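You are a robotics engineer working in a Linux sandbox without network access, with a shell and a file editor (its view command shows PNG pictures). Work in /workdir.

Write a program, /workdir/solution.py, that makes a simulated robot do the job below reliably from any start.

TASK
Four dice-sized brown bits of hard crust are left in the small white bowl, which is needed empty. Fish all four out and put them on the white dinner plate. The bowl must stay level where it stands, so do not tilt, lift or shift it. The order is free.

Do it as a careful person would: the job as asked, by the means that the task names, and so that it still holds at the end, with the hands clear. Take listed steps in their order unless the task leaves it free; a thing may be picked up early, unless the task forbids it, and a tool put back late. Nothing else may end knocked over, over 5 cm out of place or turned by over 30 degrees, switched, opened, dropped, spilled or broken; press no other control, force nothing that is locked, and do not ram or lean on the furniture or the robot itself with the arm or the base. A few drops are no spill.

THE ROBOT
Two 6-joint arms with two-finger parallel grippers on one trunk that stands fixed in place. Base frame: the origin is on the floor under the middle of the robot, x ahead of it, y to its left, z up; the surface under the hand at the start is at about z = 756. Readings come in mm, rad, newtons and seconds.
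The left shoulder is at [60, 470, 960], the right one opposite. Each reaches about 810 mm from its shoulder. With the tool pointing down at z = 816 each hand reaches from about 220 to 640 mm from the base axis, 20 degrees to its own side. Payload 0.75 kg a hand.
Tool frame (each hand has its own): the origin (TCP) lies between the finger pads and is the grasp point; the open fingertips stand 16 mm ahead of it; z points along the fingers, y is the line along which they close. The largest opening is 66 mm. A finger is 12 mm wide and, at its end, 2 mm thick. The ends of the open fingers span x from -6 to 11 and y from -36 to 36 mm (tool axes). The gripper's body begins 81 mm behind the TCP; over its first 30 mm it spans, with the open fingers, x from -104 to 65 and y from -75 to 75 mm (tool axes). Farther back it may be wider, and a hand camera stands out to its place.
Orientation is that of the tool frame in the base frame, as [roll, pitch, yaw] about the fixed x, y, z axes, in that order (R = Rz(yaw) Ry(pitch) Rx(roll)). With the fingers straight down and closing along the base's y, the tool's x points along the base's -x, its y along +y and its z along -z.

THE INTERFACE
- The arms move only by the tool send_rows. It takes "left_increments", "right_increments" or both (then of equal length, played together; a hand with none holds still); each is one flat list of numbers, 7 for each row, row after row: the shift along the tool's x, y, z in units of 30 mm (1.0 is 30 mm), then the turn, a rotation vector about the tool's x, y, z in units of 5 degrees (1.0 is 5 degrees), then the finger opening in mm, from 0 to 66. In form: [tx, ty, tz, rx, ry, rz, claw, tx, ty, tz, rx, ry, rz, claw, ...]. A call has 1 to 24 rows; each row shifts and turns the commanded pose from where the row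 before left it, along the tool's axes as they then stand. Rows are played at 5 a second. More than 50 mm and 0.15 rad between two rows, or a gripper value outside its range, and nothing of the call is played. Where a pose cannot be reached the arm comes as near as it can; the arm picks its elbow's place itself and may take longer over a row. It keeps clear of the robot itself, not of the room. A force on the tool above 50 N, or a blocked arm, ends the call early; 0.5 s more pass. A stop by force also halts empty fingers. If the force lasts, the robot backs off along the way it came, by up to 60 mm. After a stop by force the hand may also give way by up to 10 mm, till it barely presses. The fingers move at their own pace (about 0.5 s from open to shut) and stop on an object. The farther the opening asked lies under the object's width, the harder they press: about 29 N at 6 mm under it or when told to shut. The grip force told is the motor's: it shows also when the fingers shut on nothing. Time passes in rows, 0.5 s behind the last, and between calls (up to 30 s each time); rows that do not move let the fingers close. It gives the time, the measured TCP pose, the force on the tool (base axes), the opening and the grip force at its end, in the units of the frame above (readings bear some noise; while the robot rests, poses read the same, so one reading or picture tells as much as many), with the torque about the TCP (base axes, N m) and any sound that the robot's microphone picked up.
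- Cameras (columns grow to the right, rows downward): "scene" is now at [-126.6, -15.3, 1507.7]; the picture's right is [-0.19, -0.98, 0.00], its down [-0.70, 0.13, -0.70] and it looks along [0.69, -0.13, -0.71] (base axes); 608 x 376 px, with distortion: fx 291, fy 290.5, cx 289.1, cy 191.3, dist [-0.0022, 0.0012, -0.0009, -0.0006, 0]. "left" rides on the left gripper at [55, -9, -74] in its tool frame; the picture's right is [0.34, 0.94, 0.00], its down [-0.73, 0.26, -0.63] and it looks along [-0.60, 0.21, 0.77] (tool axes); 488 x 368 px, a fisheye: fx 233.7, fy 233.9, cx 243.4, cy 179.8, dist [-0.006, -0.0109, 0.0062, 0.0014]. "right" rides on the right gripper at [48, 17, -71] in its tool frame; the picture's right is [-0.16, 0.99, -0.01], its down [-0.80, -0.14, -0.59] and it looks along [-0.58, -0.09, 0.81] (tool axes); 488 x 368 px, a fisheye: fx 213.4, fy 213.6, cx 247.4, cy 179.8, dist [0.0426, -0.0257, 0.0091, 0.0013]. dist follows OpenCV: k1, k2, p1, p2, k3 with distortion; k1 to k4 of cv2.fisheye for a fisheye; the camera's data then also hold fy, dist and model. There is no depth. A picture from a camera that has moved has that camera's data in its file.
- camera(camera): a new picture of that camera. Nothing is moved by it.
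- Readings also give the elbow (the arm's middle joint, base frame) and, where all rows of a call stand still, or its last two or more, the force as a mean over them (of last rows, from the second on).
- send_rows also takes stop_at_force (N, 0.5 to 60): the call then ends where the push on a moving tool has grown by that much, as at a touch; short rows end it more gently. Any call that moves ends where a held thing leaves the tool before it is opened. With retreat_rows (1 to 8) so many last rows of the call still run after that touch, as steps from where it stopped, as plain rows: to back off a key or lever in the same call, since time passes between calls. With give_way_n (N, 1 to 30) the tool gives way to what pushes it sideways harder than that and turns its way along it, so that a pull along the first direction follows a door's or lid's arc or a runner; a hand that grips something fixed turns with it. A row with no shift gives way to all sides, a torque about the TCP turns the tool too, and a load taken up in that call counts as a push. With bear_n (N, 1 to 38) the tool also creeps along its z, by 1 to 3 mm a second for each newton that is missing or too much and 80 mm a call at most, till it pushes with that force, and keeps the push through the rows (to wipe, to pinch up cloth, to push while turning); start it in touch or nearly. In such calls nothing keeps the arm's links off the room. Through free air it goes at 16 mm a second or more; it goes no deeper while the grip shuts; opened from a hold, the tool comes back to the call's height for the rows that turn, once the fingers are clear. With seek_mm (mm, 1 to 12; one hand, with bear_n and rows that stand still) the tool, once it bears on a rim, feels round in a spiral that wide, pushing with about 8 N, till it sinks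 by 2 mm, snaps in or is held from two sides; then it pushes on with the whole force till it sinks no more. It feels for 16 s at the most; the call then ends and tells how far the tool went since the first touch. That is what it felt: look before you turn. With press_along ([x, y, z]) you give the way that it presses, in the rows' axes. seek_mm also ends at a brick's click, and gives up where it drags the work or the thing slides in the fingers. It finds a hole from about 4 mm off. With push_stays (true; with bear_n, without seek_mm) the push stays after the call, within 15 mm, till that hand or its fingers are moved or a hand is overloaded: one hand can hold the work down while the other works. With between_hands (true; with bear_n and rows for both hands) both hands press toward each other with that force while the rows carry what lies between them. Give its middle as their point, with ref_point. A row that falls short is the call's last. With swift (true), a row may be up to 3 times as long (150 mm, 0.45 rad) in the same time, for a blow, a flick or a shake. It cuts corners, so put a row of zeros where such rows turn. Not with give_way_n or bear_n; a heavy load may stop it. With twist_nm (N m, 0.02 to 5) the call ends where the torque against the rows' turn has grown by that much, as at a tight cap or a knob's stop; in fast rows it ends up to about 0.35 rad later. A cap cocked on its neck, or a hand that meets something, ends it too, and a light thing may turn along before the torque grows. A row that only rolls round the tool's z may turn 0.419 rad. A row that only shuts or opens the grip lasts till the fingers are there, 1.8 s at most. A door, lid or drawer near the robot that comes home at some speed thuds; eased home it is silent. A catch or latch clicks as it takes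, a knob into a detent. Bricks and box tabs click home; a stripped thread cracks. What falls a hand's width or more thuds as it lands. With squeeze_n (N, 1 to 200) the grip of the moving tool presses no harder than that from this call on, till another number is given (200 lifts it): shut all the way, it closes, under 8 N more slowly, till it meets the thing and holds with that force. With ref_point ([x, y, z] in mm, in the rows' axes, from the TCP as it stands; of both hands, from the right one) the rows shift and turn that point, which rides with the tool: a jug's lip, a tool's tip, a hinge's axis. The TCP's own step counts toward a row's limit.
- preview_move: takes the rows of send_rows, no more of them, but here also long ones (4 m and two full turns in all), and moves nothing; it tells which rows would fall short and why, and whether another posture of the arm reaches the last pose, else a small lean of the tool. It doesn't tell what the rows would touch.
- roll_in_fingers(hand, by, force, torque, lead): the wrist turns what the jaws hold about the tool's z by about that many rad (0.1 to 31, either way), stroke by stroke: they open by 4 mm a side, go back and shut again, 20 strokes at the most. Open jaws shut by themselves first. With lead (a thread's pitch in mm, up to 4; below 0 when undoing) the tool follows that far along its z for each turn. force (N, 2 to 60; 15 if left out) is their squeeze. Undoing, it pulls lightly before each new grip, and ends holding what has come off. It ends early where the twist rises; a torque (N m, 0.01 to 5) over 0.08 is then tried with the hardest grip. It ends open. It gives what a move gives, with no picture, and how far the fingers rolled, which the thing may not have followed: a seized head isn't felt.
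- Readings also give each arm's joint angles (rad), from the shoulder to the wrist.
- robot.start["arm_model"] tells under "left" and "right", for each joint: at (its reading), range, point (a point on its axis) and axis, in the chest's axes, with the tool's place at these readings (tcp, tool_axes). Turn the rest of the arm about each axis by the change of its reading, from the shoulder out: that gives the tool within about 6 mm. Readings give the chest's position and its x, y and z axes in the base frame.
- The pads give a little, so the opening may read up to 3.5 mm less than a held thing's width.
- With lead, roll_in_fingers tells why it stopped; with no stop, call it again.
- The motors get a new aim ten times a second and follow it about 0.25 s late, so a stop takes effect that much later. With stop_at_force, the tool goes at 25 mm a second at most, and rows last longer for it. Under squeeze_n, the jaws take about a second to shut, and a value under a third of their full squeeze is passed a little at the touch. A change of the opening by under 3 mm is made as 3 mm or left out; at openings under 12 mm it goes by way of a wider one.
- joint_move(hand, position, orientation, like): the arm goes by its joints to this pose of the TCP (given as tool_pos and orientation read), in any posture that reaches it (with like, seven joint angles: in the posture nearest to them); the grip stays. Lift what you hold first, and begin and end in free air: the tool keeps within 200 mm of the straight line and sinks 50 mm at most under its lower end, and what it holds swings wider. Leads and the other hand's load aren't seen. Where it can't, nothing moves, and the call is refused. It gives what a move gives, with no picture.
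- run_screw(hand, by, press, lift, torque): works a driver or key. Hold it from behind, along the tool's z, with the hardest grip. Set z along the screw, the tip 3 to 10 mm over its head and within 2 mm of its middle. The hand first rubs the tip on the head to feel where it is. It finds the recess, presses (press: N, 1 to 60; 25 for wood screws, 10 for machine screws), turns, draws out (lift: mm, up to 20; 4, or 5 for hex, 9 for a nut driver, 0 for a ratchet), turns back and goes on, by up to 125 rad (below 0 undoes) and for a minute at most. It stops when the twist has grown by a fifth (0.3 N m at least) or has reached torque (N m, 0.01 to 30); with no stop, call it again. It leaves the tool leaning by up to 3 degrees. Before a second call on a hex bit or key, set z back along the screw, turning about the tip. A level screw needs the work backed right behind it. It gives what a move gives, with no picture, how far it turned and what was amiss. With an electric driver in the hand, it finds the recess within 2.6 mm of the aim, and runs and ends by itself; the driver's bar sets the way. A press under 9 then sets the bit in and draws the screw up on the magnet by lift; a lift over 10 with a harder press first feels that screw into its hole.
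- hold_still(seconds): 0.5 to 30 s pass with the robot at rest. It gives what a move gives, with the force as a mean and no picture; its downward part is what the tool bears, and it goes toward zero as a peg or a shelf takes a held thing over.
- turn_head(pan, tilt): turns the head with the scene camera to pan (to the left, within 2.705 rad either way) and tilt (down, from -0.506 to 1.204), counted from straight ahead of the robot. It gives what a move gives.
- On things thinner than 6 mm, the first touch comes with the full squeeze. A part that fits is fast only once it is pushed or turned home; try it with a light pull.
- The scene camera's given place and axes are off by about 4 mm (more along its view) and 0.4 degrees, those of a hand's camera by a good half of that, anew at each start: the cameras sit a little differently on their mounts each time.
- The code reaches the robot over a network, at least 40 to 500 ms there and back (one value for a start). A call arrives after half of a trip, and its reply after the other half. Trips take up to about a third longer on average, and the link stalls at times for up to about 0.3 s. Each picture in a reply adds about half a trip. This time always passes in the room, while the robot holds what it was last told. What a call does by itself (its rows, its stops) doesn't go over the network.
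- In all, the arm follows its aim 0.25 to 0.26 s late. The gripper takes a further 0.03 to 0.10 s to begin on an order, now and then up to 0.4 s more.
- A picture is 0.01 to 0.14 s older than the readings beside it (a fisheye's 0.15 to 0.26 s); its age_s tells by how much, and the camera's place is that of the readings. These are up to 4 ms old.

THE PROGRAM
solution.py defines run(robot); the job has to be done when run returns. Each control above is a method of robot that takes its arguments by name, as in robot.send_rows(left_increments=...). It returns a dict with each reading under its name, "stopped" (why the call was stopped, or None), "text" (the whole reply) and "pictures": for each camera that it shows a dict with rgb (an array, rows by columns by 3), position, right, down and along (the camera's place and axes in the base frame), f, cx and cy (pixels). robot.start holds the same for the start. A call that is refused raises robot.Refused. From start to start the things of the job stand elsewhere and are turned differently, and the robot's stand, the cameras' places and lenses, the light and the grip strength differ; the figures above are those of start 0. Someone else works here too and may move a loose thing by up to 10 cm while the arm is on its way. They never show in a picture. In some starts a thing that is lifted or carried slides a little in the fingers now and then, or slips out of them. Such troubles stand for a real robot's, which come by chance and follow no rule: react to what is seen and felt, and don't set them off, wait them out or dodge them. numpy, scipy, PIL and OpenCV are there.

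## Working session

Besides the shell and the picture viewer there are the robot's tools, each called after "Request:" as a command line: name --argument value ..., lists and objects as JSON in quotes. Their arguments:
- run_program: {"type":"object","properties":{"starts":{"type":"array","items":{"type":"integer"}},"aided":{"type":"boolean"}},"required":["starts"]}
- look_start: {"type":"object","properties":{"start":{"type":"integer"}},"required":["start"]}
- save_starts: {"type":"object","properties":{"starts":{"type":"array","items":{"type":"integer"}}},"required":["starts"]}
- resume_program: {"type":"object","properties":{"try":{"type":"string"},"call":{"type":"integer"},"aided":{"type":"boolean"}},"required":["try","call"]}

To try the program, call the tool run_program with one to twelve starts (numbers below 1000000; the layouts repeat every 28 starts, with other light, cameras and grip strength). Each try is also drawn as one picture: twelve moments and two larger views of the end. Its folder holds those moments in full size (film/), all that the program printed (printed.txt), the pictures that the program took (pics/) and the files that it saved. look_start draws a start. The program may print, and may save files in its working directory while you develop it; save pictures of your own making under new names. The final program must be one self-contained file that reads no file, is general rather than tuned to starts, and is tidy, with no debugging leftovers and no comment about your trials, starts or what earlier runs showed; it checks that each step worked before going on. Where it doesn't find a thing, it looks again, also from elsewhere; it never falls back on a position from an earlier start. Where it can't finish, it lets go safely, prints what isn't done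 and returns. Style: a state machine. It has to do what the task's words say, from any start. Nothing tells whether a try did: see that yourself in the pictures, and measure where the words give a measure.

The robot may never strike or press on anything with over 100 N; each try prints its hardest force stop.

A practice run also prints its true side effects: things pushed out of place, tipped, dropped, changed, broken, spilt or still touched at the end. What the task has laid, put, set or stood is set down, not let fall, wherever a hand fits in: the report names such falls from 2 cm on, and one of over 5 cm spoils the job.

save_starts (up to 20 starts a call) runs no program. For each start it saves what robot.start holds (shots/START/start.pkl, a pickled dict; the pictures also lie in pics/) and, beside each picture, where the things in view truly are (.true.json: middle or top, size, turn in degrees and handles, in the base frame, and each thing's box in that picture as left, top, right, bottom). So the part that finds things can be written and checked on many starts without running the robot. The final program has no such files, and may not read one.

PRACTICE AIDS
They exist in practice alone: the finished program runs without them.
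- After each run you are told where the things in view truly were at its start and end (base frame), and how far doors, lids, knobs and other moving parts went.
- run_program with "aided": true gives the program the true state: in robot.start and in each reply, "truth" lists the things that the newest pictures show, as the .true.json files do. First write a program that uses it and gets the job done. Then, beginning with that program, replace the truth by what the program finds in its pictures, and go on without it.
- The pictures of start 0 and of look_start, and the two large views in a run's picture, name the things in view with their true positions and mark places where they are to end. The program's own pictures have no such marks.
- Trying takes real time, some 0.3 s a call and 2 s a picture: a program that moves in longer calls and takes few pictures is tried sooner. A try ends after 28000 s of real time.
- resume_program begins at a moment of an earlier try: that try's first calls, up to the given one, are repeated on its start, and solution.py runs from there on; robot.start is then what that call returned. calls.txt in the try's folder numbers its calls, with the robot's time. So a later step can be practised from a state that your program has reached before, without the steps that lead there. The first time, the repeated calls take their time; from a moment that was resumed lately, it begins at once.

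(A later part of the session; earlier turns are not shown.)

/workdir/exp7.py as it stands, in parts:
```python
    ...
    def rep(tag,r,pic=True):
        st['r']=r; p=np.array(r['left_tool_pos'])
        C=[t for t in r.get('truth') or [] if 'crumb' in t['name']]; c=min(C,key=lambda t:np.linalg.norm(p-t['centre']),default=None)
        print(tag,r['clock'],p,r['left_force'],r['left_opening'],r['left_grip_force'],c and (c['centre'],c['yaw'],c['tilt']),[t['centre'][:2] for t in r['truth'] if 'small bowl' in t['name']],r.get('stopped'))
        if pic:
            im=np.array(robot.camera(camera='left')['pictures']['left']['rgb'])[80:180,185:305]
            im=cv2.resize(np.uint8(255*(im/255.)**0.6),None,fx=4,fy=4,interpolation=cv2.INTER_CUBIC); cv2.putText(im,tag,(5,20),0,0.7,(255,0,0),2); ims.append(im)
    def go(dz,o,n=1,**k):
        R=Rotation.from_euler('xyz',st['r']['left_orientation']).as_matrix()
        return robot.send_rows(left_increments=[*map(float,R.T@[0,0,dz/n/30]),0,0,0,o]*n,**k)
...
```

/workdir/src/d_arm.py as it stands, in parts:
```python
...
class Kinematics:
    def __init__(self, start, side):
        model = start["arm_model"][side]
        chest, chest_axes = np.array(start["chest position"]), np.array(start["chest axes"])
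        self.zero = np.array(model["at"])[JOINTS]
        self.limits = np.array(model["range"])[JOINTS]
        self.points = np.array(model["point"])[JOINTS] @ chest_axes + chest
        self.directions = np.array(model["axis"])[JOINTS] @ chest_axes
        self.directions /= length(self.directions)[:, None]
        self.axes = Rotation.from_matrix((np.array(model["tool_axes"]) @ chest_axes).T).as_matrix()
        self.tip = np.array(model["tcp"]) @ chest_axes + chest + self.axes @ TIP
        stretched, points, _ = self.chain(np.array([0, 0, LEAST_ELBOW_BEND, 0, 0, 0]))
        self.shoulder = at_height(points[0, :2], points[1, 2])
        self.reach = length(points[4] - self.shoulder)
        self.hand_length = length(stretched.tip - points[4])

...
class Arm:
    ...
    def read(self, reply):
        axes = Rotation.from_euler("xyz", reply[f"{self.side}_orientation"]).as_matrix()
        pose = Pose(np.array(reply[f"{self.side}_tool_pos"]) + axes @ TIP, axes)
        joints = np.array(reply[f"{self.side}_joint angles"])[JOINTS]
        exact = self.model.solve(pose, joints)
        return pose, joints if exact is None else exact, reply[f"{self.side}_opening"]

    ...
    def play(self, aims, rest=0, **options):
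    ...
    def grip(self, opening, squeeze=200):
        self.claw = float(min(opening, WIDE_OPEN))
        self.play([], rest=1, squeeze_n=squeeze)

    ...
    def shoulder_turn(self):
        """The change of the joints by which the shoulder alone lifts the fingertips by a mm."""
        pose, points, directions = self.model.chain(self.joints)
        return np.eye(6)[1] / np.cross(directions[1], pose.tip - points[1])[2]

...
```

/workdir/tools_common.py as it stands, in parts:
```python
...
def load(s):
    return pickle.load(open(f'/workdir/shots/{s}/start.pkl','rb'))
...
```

```bash
cd /workdir && cat src/f_job.py dev.py; cat gs.sh brief.sh seg.sh ed.py lib.py show.py exp7.py
```

```text
# ---------------------------------------------------------------- the state machine

class State(Enum):
    LOCATE = auto()
    SURVEY = auto()
    CHECK_BOWL = auto()
    APPROACH = auto()
    ALIGN = auto()
    GRASP = auto()
    CARRY = auto()
    SET_DOWN = auto()
    CHECK_PLATE = auto()
    SEARCH = auto()
    RECOVER = auto()
    GIVE_UP = auto()
    WITHDRAW = auto()
    DONE = auto()


class Job:
    """Each state is the method of that name; it checks its own outcome and returns the next state."""
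    MOST_VISITS = 24

    def __init__(self, robot):
        self.robot = robot
        self.arms = [Arm(robot, side) for side in ("left", "right")]
        self.bowl = Dish(None, BOWL_RADIUS, TABLE + BOWL_SHAPE * BOWL_RADIUS, TABLE + CHINA, 0.8)
        self.plate = Dish(None, PLATE_RADIUS, TABLE + PLATE_HEIGHT, TABLE + CHINA, 0.0)
        self.scenes = [View(robot.start["pictures"]["scene"])]
        self.planner = self.plan = None
        self.doubt = 6.0
        self.in_bowl, self.on_plate = None, []
        self.visits = Counter()

    def run(self):
        state = State.LOCATE
        while state is not State.DONE:
            self.visits[state] += 1
            if self.visits[state] > self.MOST_VISITS:
                state = State.GIVE_UP
            try:
                state = getattr(self, state.name.lower())()
            except Interrupted as trouble:
                print(f"{state.name} was interrupted: {trouble}")
                state = {State.GIVE_UP: State.WITHDRAW, State.WITHDRAW: State.DONE}.get(state, State.RECOVER)

    # ------------------------------------------------------------ helpers

    @property
    def table(self):
        return self.bowl.floor - CHINA

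    @property
    def low(self):
        """The height at which the fingertips pass just over the bowl."""
        return self.bowl.rim + 22

    @property
    def high(self):
        """The height from which the hand camera takes in a whole dish."""
        return self.table + 165

    def scene(self):
        self.scenes.append(View(self.robot.camera(camera="scene")["pictures"]["scene"]))
        return self.scenes[-1]

    def sight_dishes(self, view):
        """Finds both dishes in a picture of the scene camera."""
        centres = disc(np.zeros(2), 1300, 7.0)
        reach = np.min([length(centres - arm.model.shoulder[:2]) for arm in self.arms], axis=0)
        centres = centres[(reach < 780) & (centres[:, 0] > 150) & view.shows(view.project(at_height(centres, TABLE)))]
        bowl = find_dish(view, self.bowl, centres, 0.14)
        plate = bowl and find_dish(view, self.plate, centres[length(centres - bowl.xy) > 140], 0.12)
        if plate:
            self.bowl.xy, self.plate.xy = bowl.xy, plate.xy
        return bool(plate)

    def track(self, dish, view, spread=0.0):
        """Finds a dish again in a picture of the hand camera, also where it was moved."""
        found = find_dish(view, dish, disc(dish.xy, 130, 6.0), spread)
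        if found:
            dish.xy, dish.radius = found.xy, found.radius
        return bool(found)

    def bits_in(self, dish, view):
        bits = find_bits(view, dish.xy, dish.radius - 9, dish.floor)
        return [bit for bit in bits if length(bit.xy - dish.xy) < dish.radius - 13]

    def park(self, arm):
        side = np.sign(arm.model.shoulder[1])
        arm.rise(TABLE + TALL + 20)
        arm.move(arm.model.upright(arm.model.shoulder[:2] + [230, -120 * side], TABLE + TALL + 25, -0.4 * side))

    def travel(self, goal, lowest, speed=150.0):
        *ways, goal = self.planner.route(goal, lowest)
        for way in ways:
            self.arm.move(way, speed)
        self.arm.move(goal, speed, rest=1)

    def above(self, dish, z):
        heading = self.arm.pose.heading
        return self.arm.model.upright(dish.xy - 15 * unit(heading), z, heading)

    def feel_floor(self, pose):
        """Comes down to a pose that should rest on a floor; gives how much higher it does, or None."""
        self.arm.move(pose.at(pose.z + self.doubt + 4), 35, free=False)
        return self.arm.pose.z - pose.z if self.arm.creep_down(pose.z - 14) else None

    def calibrate(self, shots):
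        """Finds the hand's tilt and the rim's height at which two shots from different heights agree."""
        for _ in range(4):
            views = [self.arm.develop(shot) for shot in shots]
            far, near = (find_dish(view, self.bowl, disc(self.bowl.xy, 50, 5.0), 0.2) for view in views)
            if not (far and near):
                return False
            over_far, over_near = (view.position[2] - self.bowl.rim for view in views)
            lower = (near.radius - far.radius) / (far.radius / over_far - near.radius / over_near)
            self.arm.tilt += self.arm.tilt_axes(near.xy) @ (far.xy - near.xy) / (over_far - over_near)
            self.bowl.xy, self.bowl.radius = near.xy, near.radius * (1 + lower / over_near)
            self.bowl.rim -= lower
        self.bowl.floor = self.plate.floor = self.bowl.rim - BOWL_SHAPE * self.bowl.radius + CHINA
        self.plate.rim = self.table + PLATE_HEIGHT
        return length(self.arm.tilt) < 0.25 and abs(self.table - TABLE) < 35

    # ------------------------------------------------------------ states

    def locate(self):
        if self.sight_dishes(self.scene()):
            return State.SURVEY
        for arm in self.arms:
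            self.park(arm)
        pan, tilt = self.robot.start["head pan, tilt"]
        for direction in (pan, 0.0, 0.8, -0.8):
            self.robot.turn_head(pan=direction, tilt=tilt)
            if self.sight_dishes(self.scene()):
                return State.SURVEY
        return State.GIVE_UP

    def survey(self):
        arm, idle = sorted(self.arms, key=lambda arm: length(arm.model.shoulder[:2] - self.plate.xy))
        self.arm, top = arm, TABLE + TALL + 10
        self.park(idle)
        self.scene()
        arm.grip(0)
        arm.rise(top)
        arm.move(arm.model.upright(self.bowl.xy, top, arm.model.outward(self.bowl.xy)), rest=1)
        self.scene()
        far = arm.shoot()
        if not self.track(self.bowl, arm.develop(far), 0.2):
            return State.LOCATE
        arm.grip(WIDE_OPEN)
        arm.move(Pose(self.above(self.bowl, self.low + 20).tip, arm.pose.axes), rest=1)
        self.scene()
        if not self.calibrate([far, arm.shoot()]):
            return State.LOCATE
        self.planner = Planner(arm, self.bowl, self.plate, Clutter(self.scenes, self.bowl, self.plate, self.table))
        return State.CHECK_BOWL

    def check_bowl(self):
        self.arm.claw = WIDE_OPEN
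        self.travel(self.above(self.bowl, self.high), self.low)
        view = self.arm.look()
        if not self.track(self.bowl, view):
            return State.LOCATE
        self.in_bowl = self.bits_in(self.bowl, view)
        if not self.in_bowl:
            return State.CHECK_PLATE
        self.plan = self.planner.best_grasp(self.in_bowl, self.bowl.floor)
        return State.APPROACH if self.plan else State.GIVE_UP

    def approach(self):
        self.travel(self.arm.model.within_reach(self.plan.pose.at(self.low)), self.arm.pose.z - 30)
        view = self.arm.look()
        if not self.track(self.bowl, view):
            return State.CHECK_BOWL
        bits = sorted(self.bits_in(self.bowl, view), key=lambda bit: length(bit.xy - self.plan.bit.xy))
        if not bits or length(bits[0].xy - self.plan.bit.xy) > 16:
            return State.CHECK_BOWL
        plan = self.planner.grasp(bits[0], bits[1:], self.bowl.floor, stay=True)
        if not plan:
            return State.CHECK_BOWL
        self.plan = plan
        return State.ALIGN

    def align(self):
        arm, plan = self.arm, self.plan
        arm.grip(plan.opening)
        arm.move(arm.model.within_reach(plan.pose.at(self.low - 10)), 50)
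        arm.move(plan.pose.at(plan.pose.z + 26), 50, rest=1)
        bits = self.bits_in(self.bowl, arm.look())
        shift = min((bit.xy - plan.bit.xy for bit in bits), key=length, default=None)
        if shift is None or length(shift) > 7:
            arm.rise(self.low, 60)
            return State.CHECK_BOWL
        plan.pose.tip[:2] += shift
        return State.GRASP

    def grasp(self):
        arm, pose = self.arm, self.plan.pose
        higher = self.feel_floor(pose)
        if higher is None:
            arm.rise(self.low, 60)
            return State.LOCATE
        touch = arm.pose.z
        arm.lift_off(0.6)
        arm.grip(0, SQUEEZE)
        if arm.holding:
            arm.grip(arm.opening + 4.5)
            arm.touch_again(touch)
            arm.grip(0, SQUEEZE)
        self.hang = arm.pose.z - self.bowl.floor - higher
        arm.lift_off(4)
        arm.rise(self.low, 50)
        if not arm.holding:
            return State.CHECK_BOWL
        if self.doubt > 3:
            self.bowl.floor += higher
            self.plate.floor = self.bowl.floor + 2
            self.doubt = 3.0
        return State.CARRY

    def carry(self):
        arm, before = self.arm, self.plate.xy
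        self.spot = self.planner.placing([before + place for place in self.on_plate])
        if self.spot is None:
            return State.GIVE_UP
        self.travel(arm.model.within_reach(self.spot.at(self.low)), self.low, 110)
        if not arm.holding:
            return State.CHECK_PLATE
        if not self.track(self.plate, arm.look(), 0.1):
            return State.GIVE_UP
        if length(self.plate.xy - before) > 25:
            return State.CARRY
        self.spot.tip[:2] += self.plate.xy - before
        return State.SET_DOWN

    def set_down(self):
        arm, pose = self.arm, self.spot
        arm.move(pose.at(pose.z + 30), 60, rest=1)
        if has_moved(arm.look(), self.plate) or self.feel_floor(pose.at(pose.z + self.hang + 2)) is None:
            arm.rise(self.low, 60)
            return State.CARRY
        arm.grip(arm.opening + 11)
        arm.rise(self.low, 60)
        return State.CHECK_PLATE

    def check_plate(self):
        self.arm.claw = WIDE_OPEN
        self.travel(self.above(self.plate, self.high), self.low)
        view = self.arm.look()
        if not self.track(self.plate, view, 0.1):
            return State.LOCATE
        self.on_plate = [bit.xy - self.plate.xy for bit in self.bits_in(self.plate, view)]
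        if self.in_bowl:
            return State.CHECK_BOWL
        return State.WITHDRAW if len(self.on_plate) >= BITS else State.SEARCH

    def search(self):
        return State.GIVE_UP

    def recover(self):
        self.arm.rise(max(self.arm.pose.z + 40, self.low + 10), 60)
        if not self.planner:
            return State.LOCATE
        return State.CARRY if self.arm.holding else State.CHECK_BOWL

    def give_up(self):
        print(f"Not done: {len(self.on_plate)} of {BITS} bits are seen on the plate.")
        return State.WITHDRAW

    def withdraw(self):
        self.arm.rise(self.high)
        return State.DONE


def run(robot):
    Job(robot).run()


# ---- development wrapper
import pickle, time, copy
np.set_printoptions(suppress=True,linewidth=250,precision=1)
class Spy:
    def __init__(s,robot): s.r=robot; s.start=robot.start; s.Refused=robot.Refused; s.last=robot.start; s.LOG=[]; s.J=[]; s.state='-'; s.f=open('trace.txt','w'); s.job=None
    def say(s,*a): print('%6.1f'%s.last['clock'],*a,file=s.f,flush=True)
    def __getattr__(s,n): return getattr(s.r,n)
    def send_rows(s,**k):
        s.last=s.r.send_rows(**k); r=s.last
        extra={k:v for k,v in r.items() if 'sound' in k or 'heard' in k or 'micro' in k}
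        if r['stopped'] or extra: s.say('   !!',r['stopped'],extra)
        return r
    def camera(s,camera):
        r=s.r.camera(camera=camera); j=s.job; a=j.arm
        s.LOG.append(dict(tag=s.state,cam=camera,h=a.side,pic=r['pictures'][camera],truth=r.get('truth'),r=s.last,tilt=a.tilt.copy(),shift=a.camera_shift.copy(),bowl=copy.deepcopy(vars(j.bowl)),plate=copy.deepcopy(vars(j.plate))))
        s.say('   pic',len(s.LOG)-1,camera); return r
def run(robot):
    spy=Spy(robot)
    def wrapm(cls,name,after):
        f=getattr(cls,name)
        def g(self,*a,**k):
            out=f(self,*a,**k); after(self,out,*a,**k); return out
        setattr(cls,name,g)
    def P(p): return f'{p.tip} h{np.degrees(p.heading):.0f} l{np.degrees(unit(p.heading+np.array([0,np.pi/2]))@p.lean)}'
    for st in State:
        if hasattr(Job,st.name.lower()):
            def mk(f,st):
                def g(self): spy.state=st.name; spy.say(st.name); return f(self)
                return g
            setattr(Job,st.name.lower(),mk(getattr(Job,st.name.lower()),st))
    wrapm(Arm,'move',lambda s,o,g,*a,**k: spy.say('   move',P(g),'err',s.pose.tip-g.tip,'F',spy.last[s.side+'_force'],'o',s.opening))
    def pl(s,o,aims,rest=0,**k):
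        import sys
        n=sys._getframe(2).f_code.co_name
        spy.J.append((s.side,n,s.aim.copy(),s.joints.copy(),len(aims),rest))
        T=spy.last.get('truth') or []; C=[t for t in T if 'crumb' in t['name']]; c=min(C,key=lambda t:length(s.reading.tip-t['centre']),default=None)
        if n!='follow' and (len(aims) or rest): spy.say('     ',n,s.reading.tip,spy.last[s.side+'_force'],c and (np.int32(c['centre']).tolist(),c['yaw'],c['tilt'],int(c['size'][0])),[t['centre'][:2] for t in T if t['name']=='small bowl'],'o',s.opening,spy.last[s.side+'_grip_force'])
    wrapm(Arm,'play',pl)
    wrapm(Job,'calibrate',lambda s,o,*a: spy.say('   calib',o,np.degrees(s.arm.tilt),s.arm.camera_shift,s.bowl.xy,'R %.1f rim %.1f floor %.1f'%(s.bowl.radius,s.bowl.rim,s.bowl.floor)))
    wrapm(Job,'feel_floor',lambda s,o,*a,**k: spy.say('   felt',o and round(o,1)))
    wrapm(Planner,'grasp',lambda s,g,b,*a,**k: spy.say('   plan',b.xy,g and f'{P(g.pose)} o{g.opening:.0f} a{np.degrees(abs(wrap(2*(g.pose.heading-b.direction)))/2):.0f} room {s.room(g.pose,g.opening):.1f} head {s.headroom(g.pose):.0f} ${g.cost:.1f}'))
    def tt(n): return [t for t in (spy.last.get('truth') or []) if n in t['name']]
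    S={}
    og=Job.grasp
    def B(): return [t['centre'][:2] for t in tt('small bowl')]
    def ff(s,o,p):
        a=s.arm; S.update(touch=a.pose.z,err=unit(p.heading+np.array([0,np.pi/2]))@(a.pose.xy-p.xy)); S.setdefault('B',[]).append(B())
    wrapm(Job,'feel_floor',ff)
    def gp(s,o,opening,*a):
        if opening==0 and 'touch' in S:
            c=min(tt('crumb'),key=lambda t:length(s.reading.tip-t['centre']),default=None)
            S['m']=S.get('m','')+f" >z{s.pose.z-S['touch']:+.1f} o{s.opening} g{spy.last[s.side+'_grip_force']:.0f}"+(f" a{np.degrees(wrap(2*(s.pose.heading-np.radians(c['yaw'])))/2):.0f} t{c['tilt']}" if c else ''); S['B'].append(B())
    wrapm(Arm,'grip',gp)
    def lo(s,o,h):
        S['m']=S.get('m','')+f" |z{s.pose.z-S.get('touch',0):+.1f}"+(f" o{s.opening}" if s.claw==0 else '')
    wrapm(Arm,'lift_off',lo); wrapm(Arm,'touch_again',lo)
    def g2(self):
        S.clear(); p=self.plan.pose; c=min(tt('crumb'),key=lambda t:length(p.tip-t['centre']),default=None); b=[t['centre'][:2] for t in tt('small bowl')]; out='INT'; t0=spy.last['clock']
        try:
            out=og(self); return out
        finally:
            l=np.degrees(unit(p.heading+np.array([0,np.pi/2]))@p.lean); m=f"G {t0:.0f}s l{l[0]:.0f},{l[1]:.0f} o{self.plan.opening:.0f} room{self.planner.room(p,self.plan.opening):.0f} ${self.plan.cost:.0f}"
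            ask=lambda c: np.degrees(wrap(2*(p.heading-np.radians(c['yaw'])))/2)
            if c: m+=f" c{int(c['size'][0])}x{int(c['size'][1])} a{ask(c):.0f}"+(f" r{length(np.array(c['centre'][:2])-b[0]):.0f}" if b else '')
            if 'touch' in S:
                m+=f" felt{S['touch']-p.z:+.1f} e{S['err'][0]:.0f},{S['err'][1]:.0f}{S.get('m','')} >{self.arm.opening}"
                bb=[x[0] for x in [b]+S['B']+[B()] if x]
                if len(bb)>1: m+=' bowl '+'+'.join('%.0f'%d for d in length(np.diff(bb,axis=0)))
            spy.say(m,f"{spy.last['clock']-t0:.0f}s",'ok' if out is State.CARRY else out)
    Job.grasp=g2
    G=globals(); fd,fb=find_dish,find_bits
    def fd2(v,d,*a,**k):
        o=fd(v,d,*a,**k); spy.say('   dish',o and f'{o.xy} R{o.radius:.1f} q{o.quality:.2f}'); return o
    def fb2(*a,**k):
        o=fb(*a,**k); spy.say('   bits',*[f'{b.xy}:{len(b.points)//4}' for b in o]); return o
    G['find_dish'],G['find_bits']=fd2,fb2
    try:
        spy.job=Job(spy); spy.job.run()
        print(' '.join(f'{k.name[:7]}{v}' for k,v in spy.job.visits.items()))
    finally:
        pickle.dump(dict(start=robot.start,log=spy.LOG,J=spy.J),open('log.pkl','wb'))
#!/bin/bash
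for d in runs/$1*; do echo $d; grep -h ' G ' $d/trace.txt | sed 's/^ *[0-9.]* G //'; done
#!/bin/bash
# compact trace: states and key events
sed 's/  */ /g; s/\[ /[/g; s/ \]/]/g' runs/$1/trace.txt | awk '
$2 ~ /^[A-Z_]+$/ {printf "%s%s", ($2=="CHECK_BOWL"||$2=="SEARCH"?"\n" $1 " ":" "), $2; next}
$2=="pic" {printf " p%s",$3; next}
$2=="dish" {printf " %s",$NF; next}
$2=="bits" {printf " n%d",gsub(/:/,":"); next}
$2=="felt" {printf " f%s",$3; next}
$2=="grip" {printf " o%s",$(NF-1); next}
$2=="!!"||$2=="calib" {$1=""; printf " <%s>",$0; next}
END{print ""}'
#!/bin/bash
awk -v a=$2 -v b=$3 '$1>=a && $1<=b' runs/$1/trace.txt | sed 's/  */ /g; s/\[ /[/g; s/ \]/]/g' | cut -c1-170
def sub(f,a,b):
    f='/workdir/'+f; s=open(f).read(); assert s.count(a)==1,(f,s.count(a),a); open(f,'w').write(s.replace(a,b))
def between(f,a,b,new):
    f='/workdir/'+f; s=open(f).read(); assert s.count(a)==1,(f,a); i=s.index(a); j=s.index(b,i+1) if b else len(s); open(f,'w').write(s[:i]+new+s[j:])
import sys,pickle,glob,time
from sheet import sheet
from cam import dots,Cam
from tools_common import load,truth
exec(''.join(open(f).read() for f in sorted(glob.glob('/workdir/src/*.py'))))
np.set_printoptions(suppress=True,linewidth=200,precision=1)
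def log(run): return pickle.load(open(f'/workdir/runs/{run}/log.pkl','rb'))
def tr(T,name): return [t for t in T if name in t['name']]
class FakeRobot:
    def __init__(s,st): s.start=st
def true_dishes(T):
    tb=tr(T,'small bowl')[0]; tp=tr(T,'dinner plate')[0]; z=tb['foot_top_z']
    return Dish(np.array(tb['centre'][:2]),tb['size'][0]/2,z[1],z[0]+4,.8),Dish(np.array(tp['centre'][:2]),tp['size'][0]/2,z[0]+24,z[0]+5,0)
def true_bit(t):
    g=grid([0,0],15,.5).reshape(-1,2); g=g[(abs(g[:,0])<t['size'][0]/2-1.2)&(abs(g[:,1])<t['size'][1]/2-1.2)]
    return Bit(g@unit(np.radians(t['yaw'])+np.array([0,np.pi/2]))+t['centre'][:2])
def view_of(D,i):
    l=D['log'][i]
    if l['cam']=='scene': return View(l['pic'])
    a=Arm(FakeRobot(D['start']),l['h']); a.tilt=l['tilt']; a.camera_shift=l['shift']; p,_,o=a.read(l['r']); return a.develop(Shot(l['pic'],p,o))
from lib import *
D=log(sys.argv[1]); L=D['log']; I=[int(a) for a in sys.argv[2:]]
sheet([L[i]['pic']['rgb'] for i in I],min(len(I),3) if len(I)!=4 else 4,'/tmp/s.png',[f'{i} {L[i]["tag"]}' for i in I])
for i in I:
    if L[i]['truth']: print(i,[(np.int32(t['centre']).tolist(),t['yaw'],t['tilt']) for t in tr(L[i]['truth'],'crumb')+tr(L[i]['truth'],'small bowl')])
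import numpy as np, cv2
from scipy.spatial.transform import Rotation
def run(robot):
    ims=[]; st={'r':robot.start}
    def rep(tag,r,pic=True):
        st['r']=r; p=np.array(r['left_tool_pos'])
        C=[t for t in r.get('truth') or [] if 'crumb' in t['name']]; c=min(C,key=lambda t:np.linalg.norm(p-t['centre']),default=None)
        print(tag,r['clock'],p,r['left_force'],r['left_opening'],r['left_grip_force'],c and (c['centre'],c['yaw'],c['tilt']),[t['centre'][:2] for t in r['truth'] if 'small bowl' in t['name']],r.get('stopped'))
        if pic:
            im=np.array(robot.camera(camera='left')['pictures']['left']['rgb'])[80:180,185:305]
            im=cv2.resize(np.uint8(255*(im/255.)**0.6),None,fx=4,fy=4,interpolation=cv2.INTER_CUBIC); cv2.putText(im,tag,(5,20),0,0.7,(255,0,0),2); ims.append(im)
    def go(dz,o,n=1,**k):
        R=Rotation.from_euler('xyz',st['r']['left_orientation']).as_matrix()
        return robot.send_rows(left_increments=[*map(float,R.T@[0,0,dz/n/30]),0,0,0,o]*n,**k)
    rep('start',robot.start)
    for o in (18,14.5,11,7.5): rep('o%.1f'%o,go(0,o),o<15)
    for i in range(5): rep('up%d'%i,go(9,7.5),i in(2,4))
    cv2.imwrite('close.png',np.vstack([np.hstack(ims[:3]),np.hstack(ims[3:6])])[...,::-1])
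```

```bash
cd /workdir && ls runs | tail -20; ls runs/017*; cat runs/017*/printed.txt | cut -c1-220; head -5 runs/017*/calls.txt | cut -c1-200; tail -22 runs/017*/calls.txt | cut -c1-120; ./gs.sh 016
```

```text
007_start1
007_start10
007_start3
007_start4
008_start0
009_start1
009_start10
009_start2
010_start2
011_start1
011_start10
011_start2
012_start10
013_start10
014_start2
015_start2
016_start1
016_start10
016_start3
017_start10
calls.txt
close.png
film
film.png
pics
printed.txt
solution.py
start 37.1 [424.   47.8 786.2] [4.0, -3.4, 8.5] 25.3 0.4 ([424.0, 43.0, 774.0], 72.0, 0) [[414.0, 58.0]] None
o18.0 38.3 [424.   47.4 785.9] [10.5, -10.0, 9.5] 18.7 1.4 ([426.0, 42.0, 774.0], 72.0, 0) [[417.0, 56.0]] None
o14.5 39.2 [423.8  47.1 785.6] [11.4, -10.6, 10.7] 15.2 1.7 ([425.0, 43.0, 774.0], 70.0, 0) [[418.0, 55.0]] None
o11.0 40.4 [423.7  46.8 785.5] [10.9, -11.0, 10.8] 11.7 1.2 ([423.0, 43.0, 774.0], 68.0, 0) [[420.0, 54.0]] None
o7.5 41.8 [424.   46.2 785.3] [10.0, -11.9, 10.5] 8.8 13.3 ([423.0, 43.0, 775.0], 67.0, 5) [[421.0, 53.0]] None
up0 43.0 [422.1  47.7 785.6] [-1.5, 1.5, 1.2] 8.6 12.7 ([421.0, 45.0, 775.0], 67.0, 5) [[419.0, 54.0]] None
up1 43.9 [419.2  50.8 785.7] [-1.9, 2.1, -2.8] 8.8 13.1 ([418.0, 48.0, 775.0], 67.0, 4) [[418.0, 55.0]] None
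up2 44.7 [416.7  53.2 785.4] [-0.7, 1.1, -7.3] 8.8 13.6 ([415.0, 50.0, 775.0], 67.0, 4) [[418.0, 56.0]] None
up3 45.7 [415.6  54.1 789.7] [-0.2, -0.3, -8.7] 8.8 12.6 ([414.0, 51.0, 779.0], 67.0, 4) [[418.0, 56.0]] None
up4 46.6 [415.7  54.2 799. ] [-0.5, -0.1, -9.0] 8.8 13.3 ([414.0, 51.0, 788.0], 67.0, 4) [[418.0, 56.0]] None
1 0.1 s camera
2 3.2 s send_rows
3 6.4 s send_rows
4 6.7 s camera
5 8.0 s send_rows
25 32.1 s send_rows
26 32.9 s send_rows
27 33.8 s send_rows
28 34.6 s send_rows
29 35.4 s send_rows
30 36.3 s send_rows
31 37.1 s send_rows
32 37.2 s camera
33 38.3 s send_rows
34 39.2 s send_rows
35 39.3 s camera
36 40.4 s send_rows
37 40.5 s camera
38 41.8 s send_rows
39 42.0 s camera
40 43.0 s send_rows
41 43.9 s send_rows
42 44.7 s send_rows
43 44.8 s camera
44 45.7 s send_rows
45 46.6 s send_rows
46 46.7 s camera
runs/016_start1
25s l9,0 o26 room8 $0 c22x12 a-7 r18 felt-3.1 e0,-1 |z+0.7 >z+0.9 o11.2 g2 a-5 t2 |z+0.3 >z+0.3 o13.0 g2 a-4 t0 |z+7.3 o10.8 >10.8 bowl 0+2+0+0 25s ok
82s l20,3 o30 room4 $3 c20x12 a12 r33 felt+6.7 e0,1 |z+0.9 >z+0.8 o9.0 g22 a-3 t0 |z-0.6 >z-0.7 o9.7 g5 a-3 t0 |z+4.2 o10.1 >10.1 bowl 1+1+1+0 14s ok
124s l23,0 o33 room5 $5 c18x12 a79 r35 felt+1.9 e-0,-0 |z+0.6 >z+0.9 o16.2 g4 a80 t0 |z+0.2 >z-0.1 o16.2 g4 a81 t0 |z+5.8 o16.2 >16.2 bowl 0+1+1+0 17s ok
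181s l29,3 o32 room8 $7 c17x11 a82 r40 felt+1.9 e0,-1 |z+1.2 >z+1.6 o11.2 g4 a-81 t1 |z-0.3 >z-0.8 o9.0 g11 a-59 t1 |z+7.0 o9.0 >9.0 bowl 1+2+1+1 16s ok
runs/016_start10
29s l-9,-3 o25 room7 $3 c17x11 a-9 r17 felt-3.5 e2,-0 |z+1.8 >z+6.4 o0.0 g19 a-41 t0 |z+10.5 o0.0 >0.0 bowl 1+0+0 20s State.CHECK_BOWL
68s l14,0 o26 room10 $3 c17x11 a-11 r20 felt-4.1 e0,2 |z+3.9 >z+7.8 o0.0 g17 a-24 t0 |z+14.4 o0.0 >0.0 bowl 1+1+0 22s State.CHECK_BOWL
99s l14,0 o26 room12 $1 c17x11 a-19 r19 felt-4.2 e-3,-0 |z+1.7 >z+7.4 o0.0 g2 a-36 t0 |z+14.4 o0.0 >0.0 bowl 0+0+0 23s State.CHECK_BOWL
131s l3,0 o26 room13 $0 c17x11 a-21 r7 felt-2.8 e-1,-1 |z+0.7 >z+2.5 o9.7 g14 a-30 t15 |z-0.2 >z-0.1 o12.3 g2 a-31 t0 >0.0 bowl 1+0+0+0 21s INT
162s l6,0 o27 room13 $1 c17x11 a-36 r10 felt-3.3 e-1,1 |z+2.8 >z+8.2 o0.0 g0 a-30 t0 |z+14.0 o0.0 >0.0 bowl 1+26+0 21s State.CHECK_BOWL
192s l9,0 o27 room6 $1 c17x11 a-35 r17 felt-3.2 e-1,-1 |z+1.5 >0.0 bowl 1+0 13s INT
216s l9,3 o27 room5 $1 c17x11 a-27 r19 felt-3.4 e-1,-1 |z+3.9 >z+7.9 o0.0 g3 a-25 t0 |z+15.7 o0.0 >0.0 bowl 1+1+0 22s State.CHECK_BOWL
247s l9,6 o26 room7 $2 c17x11 a-21 r20 felt-3.1 e0,-0 |z+1.2 >z+10.8 o0.0 g12 a-25 t0 |z+15.5 o0.0 >0.0 bowl 0+9+0 21s State.CHECK_BOWL
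277s l9,6 o27 room6 $2 c17x11 a-27 r23 felt-3.3 e-2,-1 |z+2.8 >z+6.8 o0.0 g6 a-30 t0 |z+11.2 o0.0 >0.0 bowl 1+0+0 20s State.CHECK_BOWL
306s l9,6 o23 room5 $4 c17x11 a-30 r24 felt-3.4 e-1,-0 |z+1.2 >0.0 bowl 2+0 15s INT
332s l6,9 o27 room6 $5 c17x11 a-30 r25 felt-2.7 e-0,0 |z+3.5 >z+5.6 o0.0 g4 a-29 t0 |z+10.3 o0.0 >0.0 bowl 1+0+0 19s State.CHECK_BOWL
369s l20,3 o24 room6 $6 c19x13 a4 r33 felt+0.4 e1,2 |z+2.5 >z+5.1 o0.0 g0 a4 t0 |z+10.8 o0.0 >0.0 bowl 1+0+0 16s State.CHECK_BOWL
396s l14,-3 o30 room6 $4 c19x11 a-36 r29 felt-0.6 e-2,-2 |z+1.3 >z+2.4 o12.5 g2 a-34 t7 |z+0.1 >z-0.1 o8.8 g19 a-4 t2 |z+7.9 o9.9 >9.9 bowl 0+1+1+0 20s ok
451s l20,-3 o32 room6 $5 c17x11 a62 r29 felt-1.0 e1,-5 |z+0.7 >z+1.7 o17.6 g4 a47 t0 |z-0.0 >z-0.1 o17.8 g3 a47 t0 |z+9.3 o17.8 >17.8 bowl 2+1+0+0 18s ok
runs/016_start3
44s l-14,0 o30 room6 $1 c19x12 a-11 r26 felt-5.1 e2,2 |z+1.2 >z+2.3 o7.8 g22 a0 t2 |z+0.4 >z+0.3 o10.0 g3 a1 t0 >0.0 bowl 4+1+1+2 29s INT
86s l-14,3 o28 room6 $1 c19x12 a-1 r32 felt-4.1 e1,2 |z+1.3 >z+2.6 o7.7 g9 a1 t0 |z+0.6 >z+0.5 o9.5 g2 a-0 t0 >6.3 bowl 2+1+1+2 30s INT
140s l17,0 o27 room4 $1 c19x12 a-1 r35 felt-4.6 e-3,-0 |z+0.9 >z+2.6 o8.2 g22 a3 t8 |z+0.1 >z+0.0 o10.7 g3 a2 t1 |z+4.2 o10.5 >10.5 bowl 2+2+1+0 29s ok
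207s l11,0 o33 room6 $4 c18x12 a75 r26 felt+1.6 e1,-1 |z+0.6 >z+2.2 o17.7 g4 a76 t0 |z+0.2 >z+0.2 o17.9 g3 a76 t0 |z+6.5 o17.9 >17.9 bowl 1+0+3+0 24s ok
264s l29,0 o33 room7 $4 c23x12 a-29 r38 felt+3.9 e5,-1 |z+0.7 >z+3.3 o11.9 g3 a-22 t4 |z+0.3 >z+0.3 o11.4 g10 a-12 t1 |z+4.9 o11.2 >11.2 bowl 2+0+1+0 19s ok
329s l23,0 o28 room6 $2 c19x11 a13 r42 felt-1.6 e-3,2 |z+0.6 >z+0.8 o9.5 g9 a5 t0 |z+0.4 >z+0.2 o9.9 g3 a5 t0 |z+4.9 o10.0 >10.0 bowl 2+4+2+1 25s ok
```

```bash
cd /workdir && python3 - <<'E'
s=open('exp7.py').read()
a=s.index("    for o in (18"); b=s.index("    cv2.imwrite")
s=s[:a]+'''    rep('sq4 o6',go(0,6,squeeze_n=4))
    rep('still',go(0,6),False)
    rep('o15',go(0,15,squeeze_n=200),False)
    rep('sq4 o6',go(0,6,squeeze_n=4),False)
    rep('o15',go(0,15,squeeze_n=200),False)
    rep('sq7 o6',go(0,6,squeeze_n=7),False)
    rep('o15',go(0,15,squeeze_n=200),False)
    rep('sq4 o3.5',go(0,3.5,squeeze_n=4),False)
    rep('o15',go(0,15,squeeze_n=200),False)
    rep('o12',go(0,12),False)
    rep('o11',go(0,11),False)
    rep('o10',go(0,10),False)
    rep('o9',go(0,9),False)
    rep('o8',go(0,8),False)
    rep('o18',go(0,18),False)
    rep('o16',go(0,16),False)
    rep('o15',go(0,15),False)
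    rep('o14',go(0,14),False)
    rep('o13',go(0,13),False)
    print(st['r']['text'][:1500])
'''
open('solution.py','w').write(s)
E
```

```text
(no output)
```

Request:
resume_program --try "016_start10" --call 31 --aided true

```text
start 10: the program ran to its end; ended at 60 s after 21 calls; force stops 0; side effects: the hand isn't clear of crust crumb; picture: runs/018_start10/film.png
truly, at the start (base frame, mm): crumb of crust middle [424.0, 44.0, 774.0], turned 72.0 degrees; dinner plate middle [644.0, 142.0, 778.0], turned 1.0 degrees; crumb of crust middle [428.0, 80.0, 774.0], turned -74.0 degrees; crumb of crust middle [387.0, 32.0, 774.0], turned -13.0 degrees; crumb of crust middle [382.0, 74.0, 773.0], turned -67.0 degrees; small bowl middle [414.0, 58.0, 795.0], turned 88.0 degrees; badge press lever middle [563.0, -53.0, 883.0], turned to -0.0 degrees (shut 0.0, open 21.0); nail polish cap middle [496.0, -221.0, 822.0], turned -76.0 degrees; nail polish bottle middle [496.0, -221.0, 789.0], turned -76.0 degrees; badge blank middle [546.0, -177.0, 770.0], turned -95.0 degrees; badge press middle [606.0, -59.0, 836.0], turned -98.0 degrees; gel polish cap middle [599.0, -255.0, 822.0], turned -95.0 degrees; top coat cap middle [565.0, -302.0, 822.0], turned -95.0 degrees; eraser middle [416.0, 367.0, 771.0], turned 137.0 degrees; badge blank middle [628.0, -185.0, 770.0], turned -81.0 degrees; gel polish bottle middle [599.0, -255.0, 789.0], turned -95.0 degrees
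truly, at the end (base frame, mm): crumb of crust middle [421.0, 43.0, 774.0], turned 68.0 degrees; dinner plate middle [644.0, 142.0, 778.0], turned 1.0 degrees; crumb of crust middle [431.0, 77.0, 774.0], turned -73.0 degrees; crumb of crust middle [385.0, 71.0, 773.0], turned -67.0 degrees; small bowl middle [417.0, 55.0, 795.0], turned 88.0 degrees; badge press lever middle [563.0, -53.0, 883.0], turned to -0.0 degrees (shut 0.0, open 21.0); badge press middle [606.0, -59.0, 836.0], turned -98.0 degrees; blank coaster middle [494.0, 284.0, 769.0], turned 110.0 degrees; badge blank middle [546.0, -177.0, 770.0], turned -95.0 degrees; nail polish bottle middle [496.0, -221.0, 789.0], turned -76.0 degrees; nail polish cap middle [496.0, -221.0, 822.0], turned -76.0 degrees; badge blank middle [628.0, -185.0, 770.0], turned -81.0 degrees; eraser middle [416.0, 367.0, 771.0], turned 137.0 degrees; desk top drawer middle [561.0, 275.0, 594.0], slid to 0.0 (shut 0.0, open 447.0); badge blank middle [686.0, -171.0, 770.0], turned -119.0 degrees; heat press start button middle [757.0, 119.0, 783.0], slid to -0.0 (shut 0.0, open 2.0)
truly, parts that move: badge press lever turns from 0 (shut) to 21 (open) degrees: -0 at the start, -0 to -0 on the way, -0 at the end; desk top drawer slides from 0 (shut) to 447 (open) mm: 0 at the start, 0 to 0 on the way, 0 at the end; heat press start button slides from 0 (shut) to 2 (open) mm: -0 at the start, -0 to -0 on the way, -0 at the end
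 53.0]] None
o15 44.0 [424.   46.3 785.9] [-1.7, 1.7, 7.0] 15.0 0.0 ([421.0, 44.0, 774.0], 66.0, 0) [[418.0, 54.0]] None
sq7 o6 45.4 [423.5  46.5 785.9] [-2.3, 1.6, 6.9] 8.8 12.1 ([422.0, 43.0, 774.0], 67.0, 0) [[420.0, 53.0]] None
o15 47.3 [423.7  46.4 785.9] [-1.0, 1.3, 0.0] 14.5 0.0 ([421.0, 44.0, 774.0], 67.0, 0) [[418.0, 54.0]] None
sq4 o3.5 48.3 [423.6  46.4 786. ] [8.0, -9.1, -0.8] 9.5 3.8 ([423.0, 43.0, 774.0], 67.0, 0) [[418.0, 54.0]] None
o15 49.8 [423.7  46.4 786. ] [-1.5, 2.3, 0.4] 15.4 0.0 ([422.0, 43.0, 774.0], 67.0, 0) [[417.0, 54.0]] None
o12 50.6 [423.7  46.4 786. ] [-2.4, 2.7, -0.1] 12.3 0.1 ([422.0, 43.0, 774.0], 67.0, 0) [[418.0, 54.0]] None
o11 51.9 [423.7  46.4 786. ] [-3.0, 3.2, -0.8] 10.8 0.1 ([423.0, 43.0, 774.0], 68.0, 0) [[418.0, 54.0]] None
o10 52.7 [423.7  46.4 786. ] [-1.3, 3.1, -0.4] 10.8 0.0 ([423.0, 43.0, 774.0], 68.0, 0) [[418.0, 54.0]] None
o9 54.1 [423.8  46.5 786. ] [-1.8, 4.1, 0.2] 9.5 4.0 ([423.0, 43.0, 774.0], 68.0, 0) [[418.0, 54.0]] None
o8 55.1 [423.8  46.5 786. ] [-2.7, 3.6, -0.3] 8.6 13.7 ([423.0, 43.0, 774.0], 68.0, 0) [[418.0, 54.0]] None
o18 56.1 [423.9  46.5 786. ] [-2.3, 3.2, 0.3] 17.6 0.0 ([421.0, 43.0, 774.0], 68.0, 0) [[417.0, 55.0]] None
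o16 57.0 [423.9  46.5 786. ] [-1.5, 3.3, 0.3] 17.6 0.0 ([421.0, 43.0, 774.0], 68.0, 0) [[417.0, 55.0]] None
o15 58.3 [423.4  46.7 786.1] [-6.1, 6.4, 0.5] 14.5 0.2 ([421.0, 43.0, 774.0], 68.0, 0) [[417.0, 55.0]] None
o14 59.1 [423.4  46.7 786.1] [-6.2, 7.3, -1.0] 14.5 0.0 ([421.0, 43.0, 774.0], 68.0, 0) [[417.0, 55.0]] None
o13 60.0 [423.4  46.7 786.1] [-6.3, 6.5, 0.1] 14.5 0.0 ([421.0, 43.0, 774.0], 68.0, 0) [[417.0, 55.0]] None
clock: 60.0
left_tool_pos: [423.4, 46.7, 786.1]
left_orientation: [3.117, 0.113, 1.084]
left_force: [-6.3, 6.5, 0.1]
left_mean force: [-5.93, 6.45, -0.38]
left_ft_torque: [-0.21, -0.1, 0.08]
left_opening: 14.5
left_grip_force: 0.0
left_joint angles: [0.827, 0.887, 0.0, 1.093, 0.11, 1.103, -1.276]
left_elbow: [242.9, 270.9, 1103.1]
right_tool_pos: [292.4, -351.6, 1060.7]
right_orientation: [3.133, 0.0, -2.742]
right_force: [10.5, 5.4, 4.0]
right_mean force: [10.14, 5.34, 3.5]
right_ft_torque: [0.23, -0.29, 0.01]
right_opening: 66.0
right_grip_force: 0.1
right_joint angles: [0.464, -0.325, 0.0, 1.904, 0.009, 1.56, 0.063]
right_elbow: [25.1, -488.0, 1262.9]
left joints allow a turn about the tool's z of: [1.745, -4.189]
chest position: [0.0, -0.1, 959.9]
chest axes: [[1.0, 0.0, 0.0], [0.0, 1.0, 0.0], [0.0, 0.0, 1.0]]
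head pan, tilt: [0.447, 0.784]
```

```bash
cd /workdir && head -7 runs/018_start10/printed.txt | cut -c1-200
```

```text
start 37.1 [424.   47.8 786.2] [4.0, -3.4, 8.5] 25.3 0.4 ([424.0, 43.0, 774.0], 72.0, 0) [[414.0, 58.0]] None
sq4 o6 39.9 [423.9  46.3 785.7] [10.3, -11.3, 10.4] 9.5 5.7 ([423.0, 43.0, 774.0], 67.0, 0) [[420.0, 53.0]] None
still 40.9 [423.9  46.3 785.7] [12.4, -12.2, 10.0] 9.5 5.5 ([423.0, 43.0, 774.0], 67.0, 1) [[420.0, 53.0]] None
o15 41.9 [424.1  46.2 786. ] [-1.5, 1.5, 7.4] 15.4 0.2 ([421.0, 44.0, 774.0], 67.0, 0) [[418.0, 54.0]] None
sq4 o6 43.1 [423.9  46.3 785.9] [-1.2, 1.3, 6.9] 9.5 5.8 ([423.0, 43.0, 774.0], 67.0, 0) [[420.0, 53.0]] None
o15 44.0 [424.   46.3 785.9] [-1.7, 1.7, 7.0] 15.0 0.0 ([421.0, 44.0, 774.0], 66.0, 0) [[418.0, 54.0]] None
sq7 o6 45.4 [423.5  46.5 785.9] [-2.3, 1.6, 6.9] 8.8 12.1 ([422.0, 43.0, 774.0], 67.0, 0) [[420.0, 53.0]] None
```

```bash
cd /workdir && cat jshow.py; ./seg.sh 016_start1 24 80
```

```text
from lib import *
D=log(sys.argv[1]); J=D['J']; a,b=int(sys.argv[2]),int(sys.argv[3])
K=Kinematics(D['start'],J[a][0])
for i in range(a,b):
    s,n,aim,q,k,r=J[i]; _,_,aim0,q0,_,_=J[i-1]
    print(i,n[:6].ljust(6),k,'daim',(aim-aim0)*1000,'dq',(q-q0)*1000,'lag',(q-aim)*1000,'z %.1f'%K.chain(q)[0].z)
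p,pts,d=K.chain(q); print(q, np.cross(d,p.tip-pts)[:,2])
 25.3 move [407.2 569.2 790.5] h88 l[8.6 0.] err [-0.1 -0.1 0.7] F [3.2, 0.4, 5.9] o 25.9
 25.3 pic 8 left
 25.3 bits [405.2 569.9]:145 [403.3 616.8]:113
 25.3 GRASP
 26.6 move [405. 569.3 774.5] h88 l[8.6 0.] err [0.2 -0.1 1.] F [3.3, 0.6, 6.1] o 25.9
 27.3 creep_down [405. 569.1 772.7] [3.6, 1.7, 6.3] ([405, 571, 766], -85.0, 0, 22) [[404.0, 589.0]] o 25.9 0.0
 28.1 creep_down [405.2 569.3 770.6] [4.4, 0.9, 6.2] ([405, 571, 766], -85.0, 0, 22) [[404.0, 589.0]] o 25.9 0.1
 28.9 creep_down [405.5 569.3 769.1] [3.8, 1.7, 5.6] ([405, 571, 766], -85.0, 0, 22) [[404.0, 589.0]] o 25.9 0.1
 29.6 creep_down [405.2 569.4 767.3] [2.9, 0.3, 7.0] ([405, 571, 766], -85.0, 0, 22) [[404.0, 589.0]] o 25.9 0.1
 30.4 creep_down [405.2 569.4 765.1] [5.2, 0.1, 6.5] ([405, 571, 766], -85.0, 0, 22) [[404.0, 589.0]] o 25.9 0.2
 31.1 creep_down [405.2 569.3 763.] [3.4, 1.0, 5.8] ([405, 571, 766], -85.0, 0, 22) [[404.0, 589.0]] o 25.9 0.0
 31.9 creep_down [405.4 569.5 762.1] [2.6, 1.6, 8.8] ([405, 571, 766], -85.0, 0, 22) [[404.0, 589.0]] o 25.6 0.0
 32.7 creep_down [405.9 569.6 761.8] [0.9, -0.3, 13.8] ([406, 571, 766], -85.0, 0, 22) [[404.0, 589.0]] o 25.6 0.0
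 33.4 creep_down [406.2 569.5 761.4] [1.8, 1.0, 18.3] ([406, 571, 766], -85.0, 0, 22) [[404.0, 589.0]] o 25.6 0.1
 33.4 felt -3.1
 34.2 lift_off [406.4 569.5 762.1] [9.0, 3.0, -3.4] ([406, 571, 766], -85.0, 0, 22) [[404.0, 589.0]] o 25.6 0.1
 36.0 grip [406.2 570.1 762.3] [7.8, 3.5, -1.0] ([408, 572, 767], -87.0, 2, 22) [[402.0, 589.0]] o 11.2 1.8
 36.9 grip [406.2 570. 762.3] [8.3, 1.9, -3.3] ([409, 572, 766], -87.0, 0, 22) [[403.0, 589.0]] o 15.1 0.1
 37.8 touch_again [406.4 570.1 761.9] [2.2, 0.2, 10.6] ([409, 572, 766], -87.0, 0, 22) [[403.0, 589.0]] o 15.1 0.1
 38.6 touch_again [406.4 570.1 761.8] [-3.7, -1.7, 11.8] ([409, 572, 766], -87.0, 0, 22) [[403.0, 589.0]] o 15.1 0.0
 39.3 touch_again [406.2 570.1 761.7] [-4.6, -0.1, 13.8] ([409, 572, 766], -87.0, 0, 22) [[403.0, 589.0]] o 15.1 0.0
 44.9 grip [406.3 570.1 761.7] [-5.5, -0.6, 13.5] ([408, 572, 766], -87.0, 0, 22) [[402.0, 589.0]] o 13.0 2.3
 46.2 lift_off [406.3 570.2 762.4] [6.3, 1.9, -3.0] ([408, 572, 766], -86.0, 0, 22) [[402.0, 589.0]] o 9.7 21.9
 47.1 lift_off [408. 570.8 765.6] [9.3, 2.5, -8.4] ([410, 573, 770], -87.0, 1, 22) [[402.0, 589.0]] o 11.2 4.7
 47.9 lift_off [409.5 571.4 768.7] [7.0, 1.7, -8.3] ([411, 574, 773], -87.0, 2, 22) [[402.0, 589.0]] o 10.8 3.9
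 49.9 move [409.5 571.4 835.4] h89 l[8. 1.5] err [0.7 0.4 0.9] F [-1.1, -0.5, -10.8] o 10.8
 49.9 G 25s l9,0 o26 room8 $0 c22x12 a-7 r18 felt-3.1 e0,-1 |z+0.7 >z+0.9 o11.2 g2 a-5 t2 |z+0.3 >z+0.3 o13.0 g2 a-4 t0 |z+7.3 o10.8 >10.8 bowl 0+2+0+0 25s ok
 49.9 CARRY
 52.7 move [509.2 761.8 835.4] h108 l[0. 0.] err [-0. 0.4 -3.7] F [-21.4, -12.2, 0.2] o 10.8
 52.7 pic 9 left
 52.7 dish [542.2 777.3] R91.4 q1.00
 52.7 SET_DOWN
 54.4 move [518.2 777.3 792.7] h108 l[0. 0.] err [-0.1 -0.1 -3.2] F [-19.1, -12.6, 3.6] o 10.8
 54.4 pic 10 left
 55.7 move [518.2 777.3 772.7] h108 l[0. 0.] err [-0.7 0. -1.3] F [1.5, 0.4, 6.2] o 10.8
 56.4 creep_down [517.6 777.2 769.8] [3.5, 1.5, 5.3] ([517, 777, 771], -69.0, 7, 22) [[402.0, 589.0]] o 10.8 3.4
 57.2 creep_down [517.7 777.3 768.] [4.5, 2.9, 6.5] ([517, 777, 769], -69.0, 7, 22) [[402.0, 589.0]] o 10.8 3.9
 57.9 creep_down [517.9 777.5 767.9] [3.2, 1.0, 7.5] ([518, 777, 769], -69.0, 7, 22) [[402.0, 589.0]] o 10.8 4.0
 58.7 creep_down [518. 777.6 767.7] [-5.2, -4.2, 9.8] ([518, 777, 769], -69.0, 7, 22) [[402.0, 589.0]] o 10.8 3.5
 58.7 felt 1.9
 59.7 grip [518.2 777.5 766.7] [-3.2, -2.3, 8.7] ([518, 778, 768], -69.0, 0, 22) [[402.0, 589.0]] o 21.6 0.1
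 61.4 move [518.2 777.5 835.4] h109 l[-0.1 -0.1] err [-0.3 0.8 -0.6] F [-0.8, -1.5, -8.8] o 22.0
 61.4 CHECK_PLATE
 63.0 move [547. 763.1 919.2] h109 l[0. 0.] err [-0.2 -0.3 -2.1] F [-30.4, -15.5, -7.5] o 65.9
 63.0 pic 11 left
 63.0 dish [544.1 775.9] R90.9 q1.00
 63.0 bits [520.4 778.1]:148
 63.0 CHECK_BOWL
 65.6 move [409. 577.7 919.2] h108 l[0. 0.] err [-0.2 1.2 2.3] F [16.7, 4.8, 0.7] o 65.9
 65.6 pic 12 left
 65.6 dish [403.5 592.5] R67.6 q0.87
 65.6 bits [369.6 589.4]:135 [444.2 590.7]:93 [403.6 623.1]:135
 65.6 plan [369.6 589.4] [367.4 589.4 762.6] h9 l[22.9 0.] o33 a88 room 5.1 head 120 $5.6
 65.6 plan [444.2 590.7] [446.9 590.3 763.6] h169 l[25.8 2.9] o29 a70 room 5.0 head 171 $8.1
 65.6 plan [403.6 623.1] [404.1 625.7 763.4] h-111 l[22.9 2.9] o29 a28 room 5.6 head 185 $5.2
 65.6 APPROACH
 77.0 move [404.1 625.7 891.5] h-111 l[22.9 2.9] err [0.5 -1.3 1.] F [3.9, 0.1, 6.0] o 65.9
 78.2 move [404.1 625.7 835.4] h-111 l[22.9 2.9] err [1.7 0.9 1.4] F [3.9, -1.2, 7.8] o 65.9
 78.2 pic 13 left
 78.2 dish [411.4 585.5] R67.6 q0.45
 78.2 bits [453.8 577.2]:127 [375.3 581.5]:177 [413.8 614.2]:176
 78.2 plan [413.8 614.2] [414.4 616.4 763.2] h-116 l[20.1 2.9] o30 a16 room 5.5 head 181 $2.7
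 78.2 ALIGN
 79.4 grip [405.7 626.7 836.7] [2.9, 0.0, 5.6] ([401, 622, 766], 52.0, 0, 20) [[402.0, 589.0]] o 29.9 0.1
```

```bash
cd /workdir && grep -n ' 33.4 s' runs/016_start1/calls.txt; cat > exp9.py <<'E'

def run(robot):
    np.set_printoptions(suppress=True,precision=1)
    class S:
        start=robot.start; Refused=robot.Refused; last=robot.start
        def send_rows(s,**k): s.last=robot.send_rows(**k); return s.last
    spy=S()
    if 'arm_model' not in robot.start: robot.start['arm_model']=ARM_MODEL
    a=Arm(spy,'left'); a.claw=a.opening
    def rep(tag):
        r=spy.last; p=np.array(r['left_tool_pos'])
        C=[t for t in r.get('truth') or [] if 'crumb' in t['name']]; c=min(C,key=lambda t:np.linalg.norm(p-t['centre']),default=None)
        print(tag,r['clock'],p,r['left_force'],r['left_opening'],r['left_grip_force'],c and (np.int32(c['centre']),c['tilt']),[np.int32(t['centre'][:2]) for t in r['truth'] if 'small bowl' in t['name']][0],r.get('stopped') or '')
    rep('start')
    up=a.shoulder_turn()
    slack=a.friction.lag(a.joints,-np.sign(up))-a.friction.lag(a.joints,np.sign(up))
    a.play([a.aim+0.6*slack]); rep('relax')
    a.play([],rest=5); rep('wait')
    a.grip(5,4); rep('close')
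    a.play([],rest=3); rep('wait')
    for i in range(6):
        a.play([a.aim+0.2*slack]); rep('up')
    a.play([],rest=10); rep('wait')
E
python3 - <<'E'
import pickle
D=pickle.load(open('/workdir/runs/016_start10/log.pkl','rb'))
open('/workdir/armmodel.py','w').write('\nARM_MODEL='+repr(D['start']['arm_model'])+'\n')
E
cat src/*.py armmodel.py exp9.py > solution.py
```

```text
31:31 33.4 s send_rows
```

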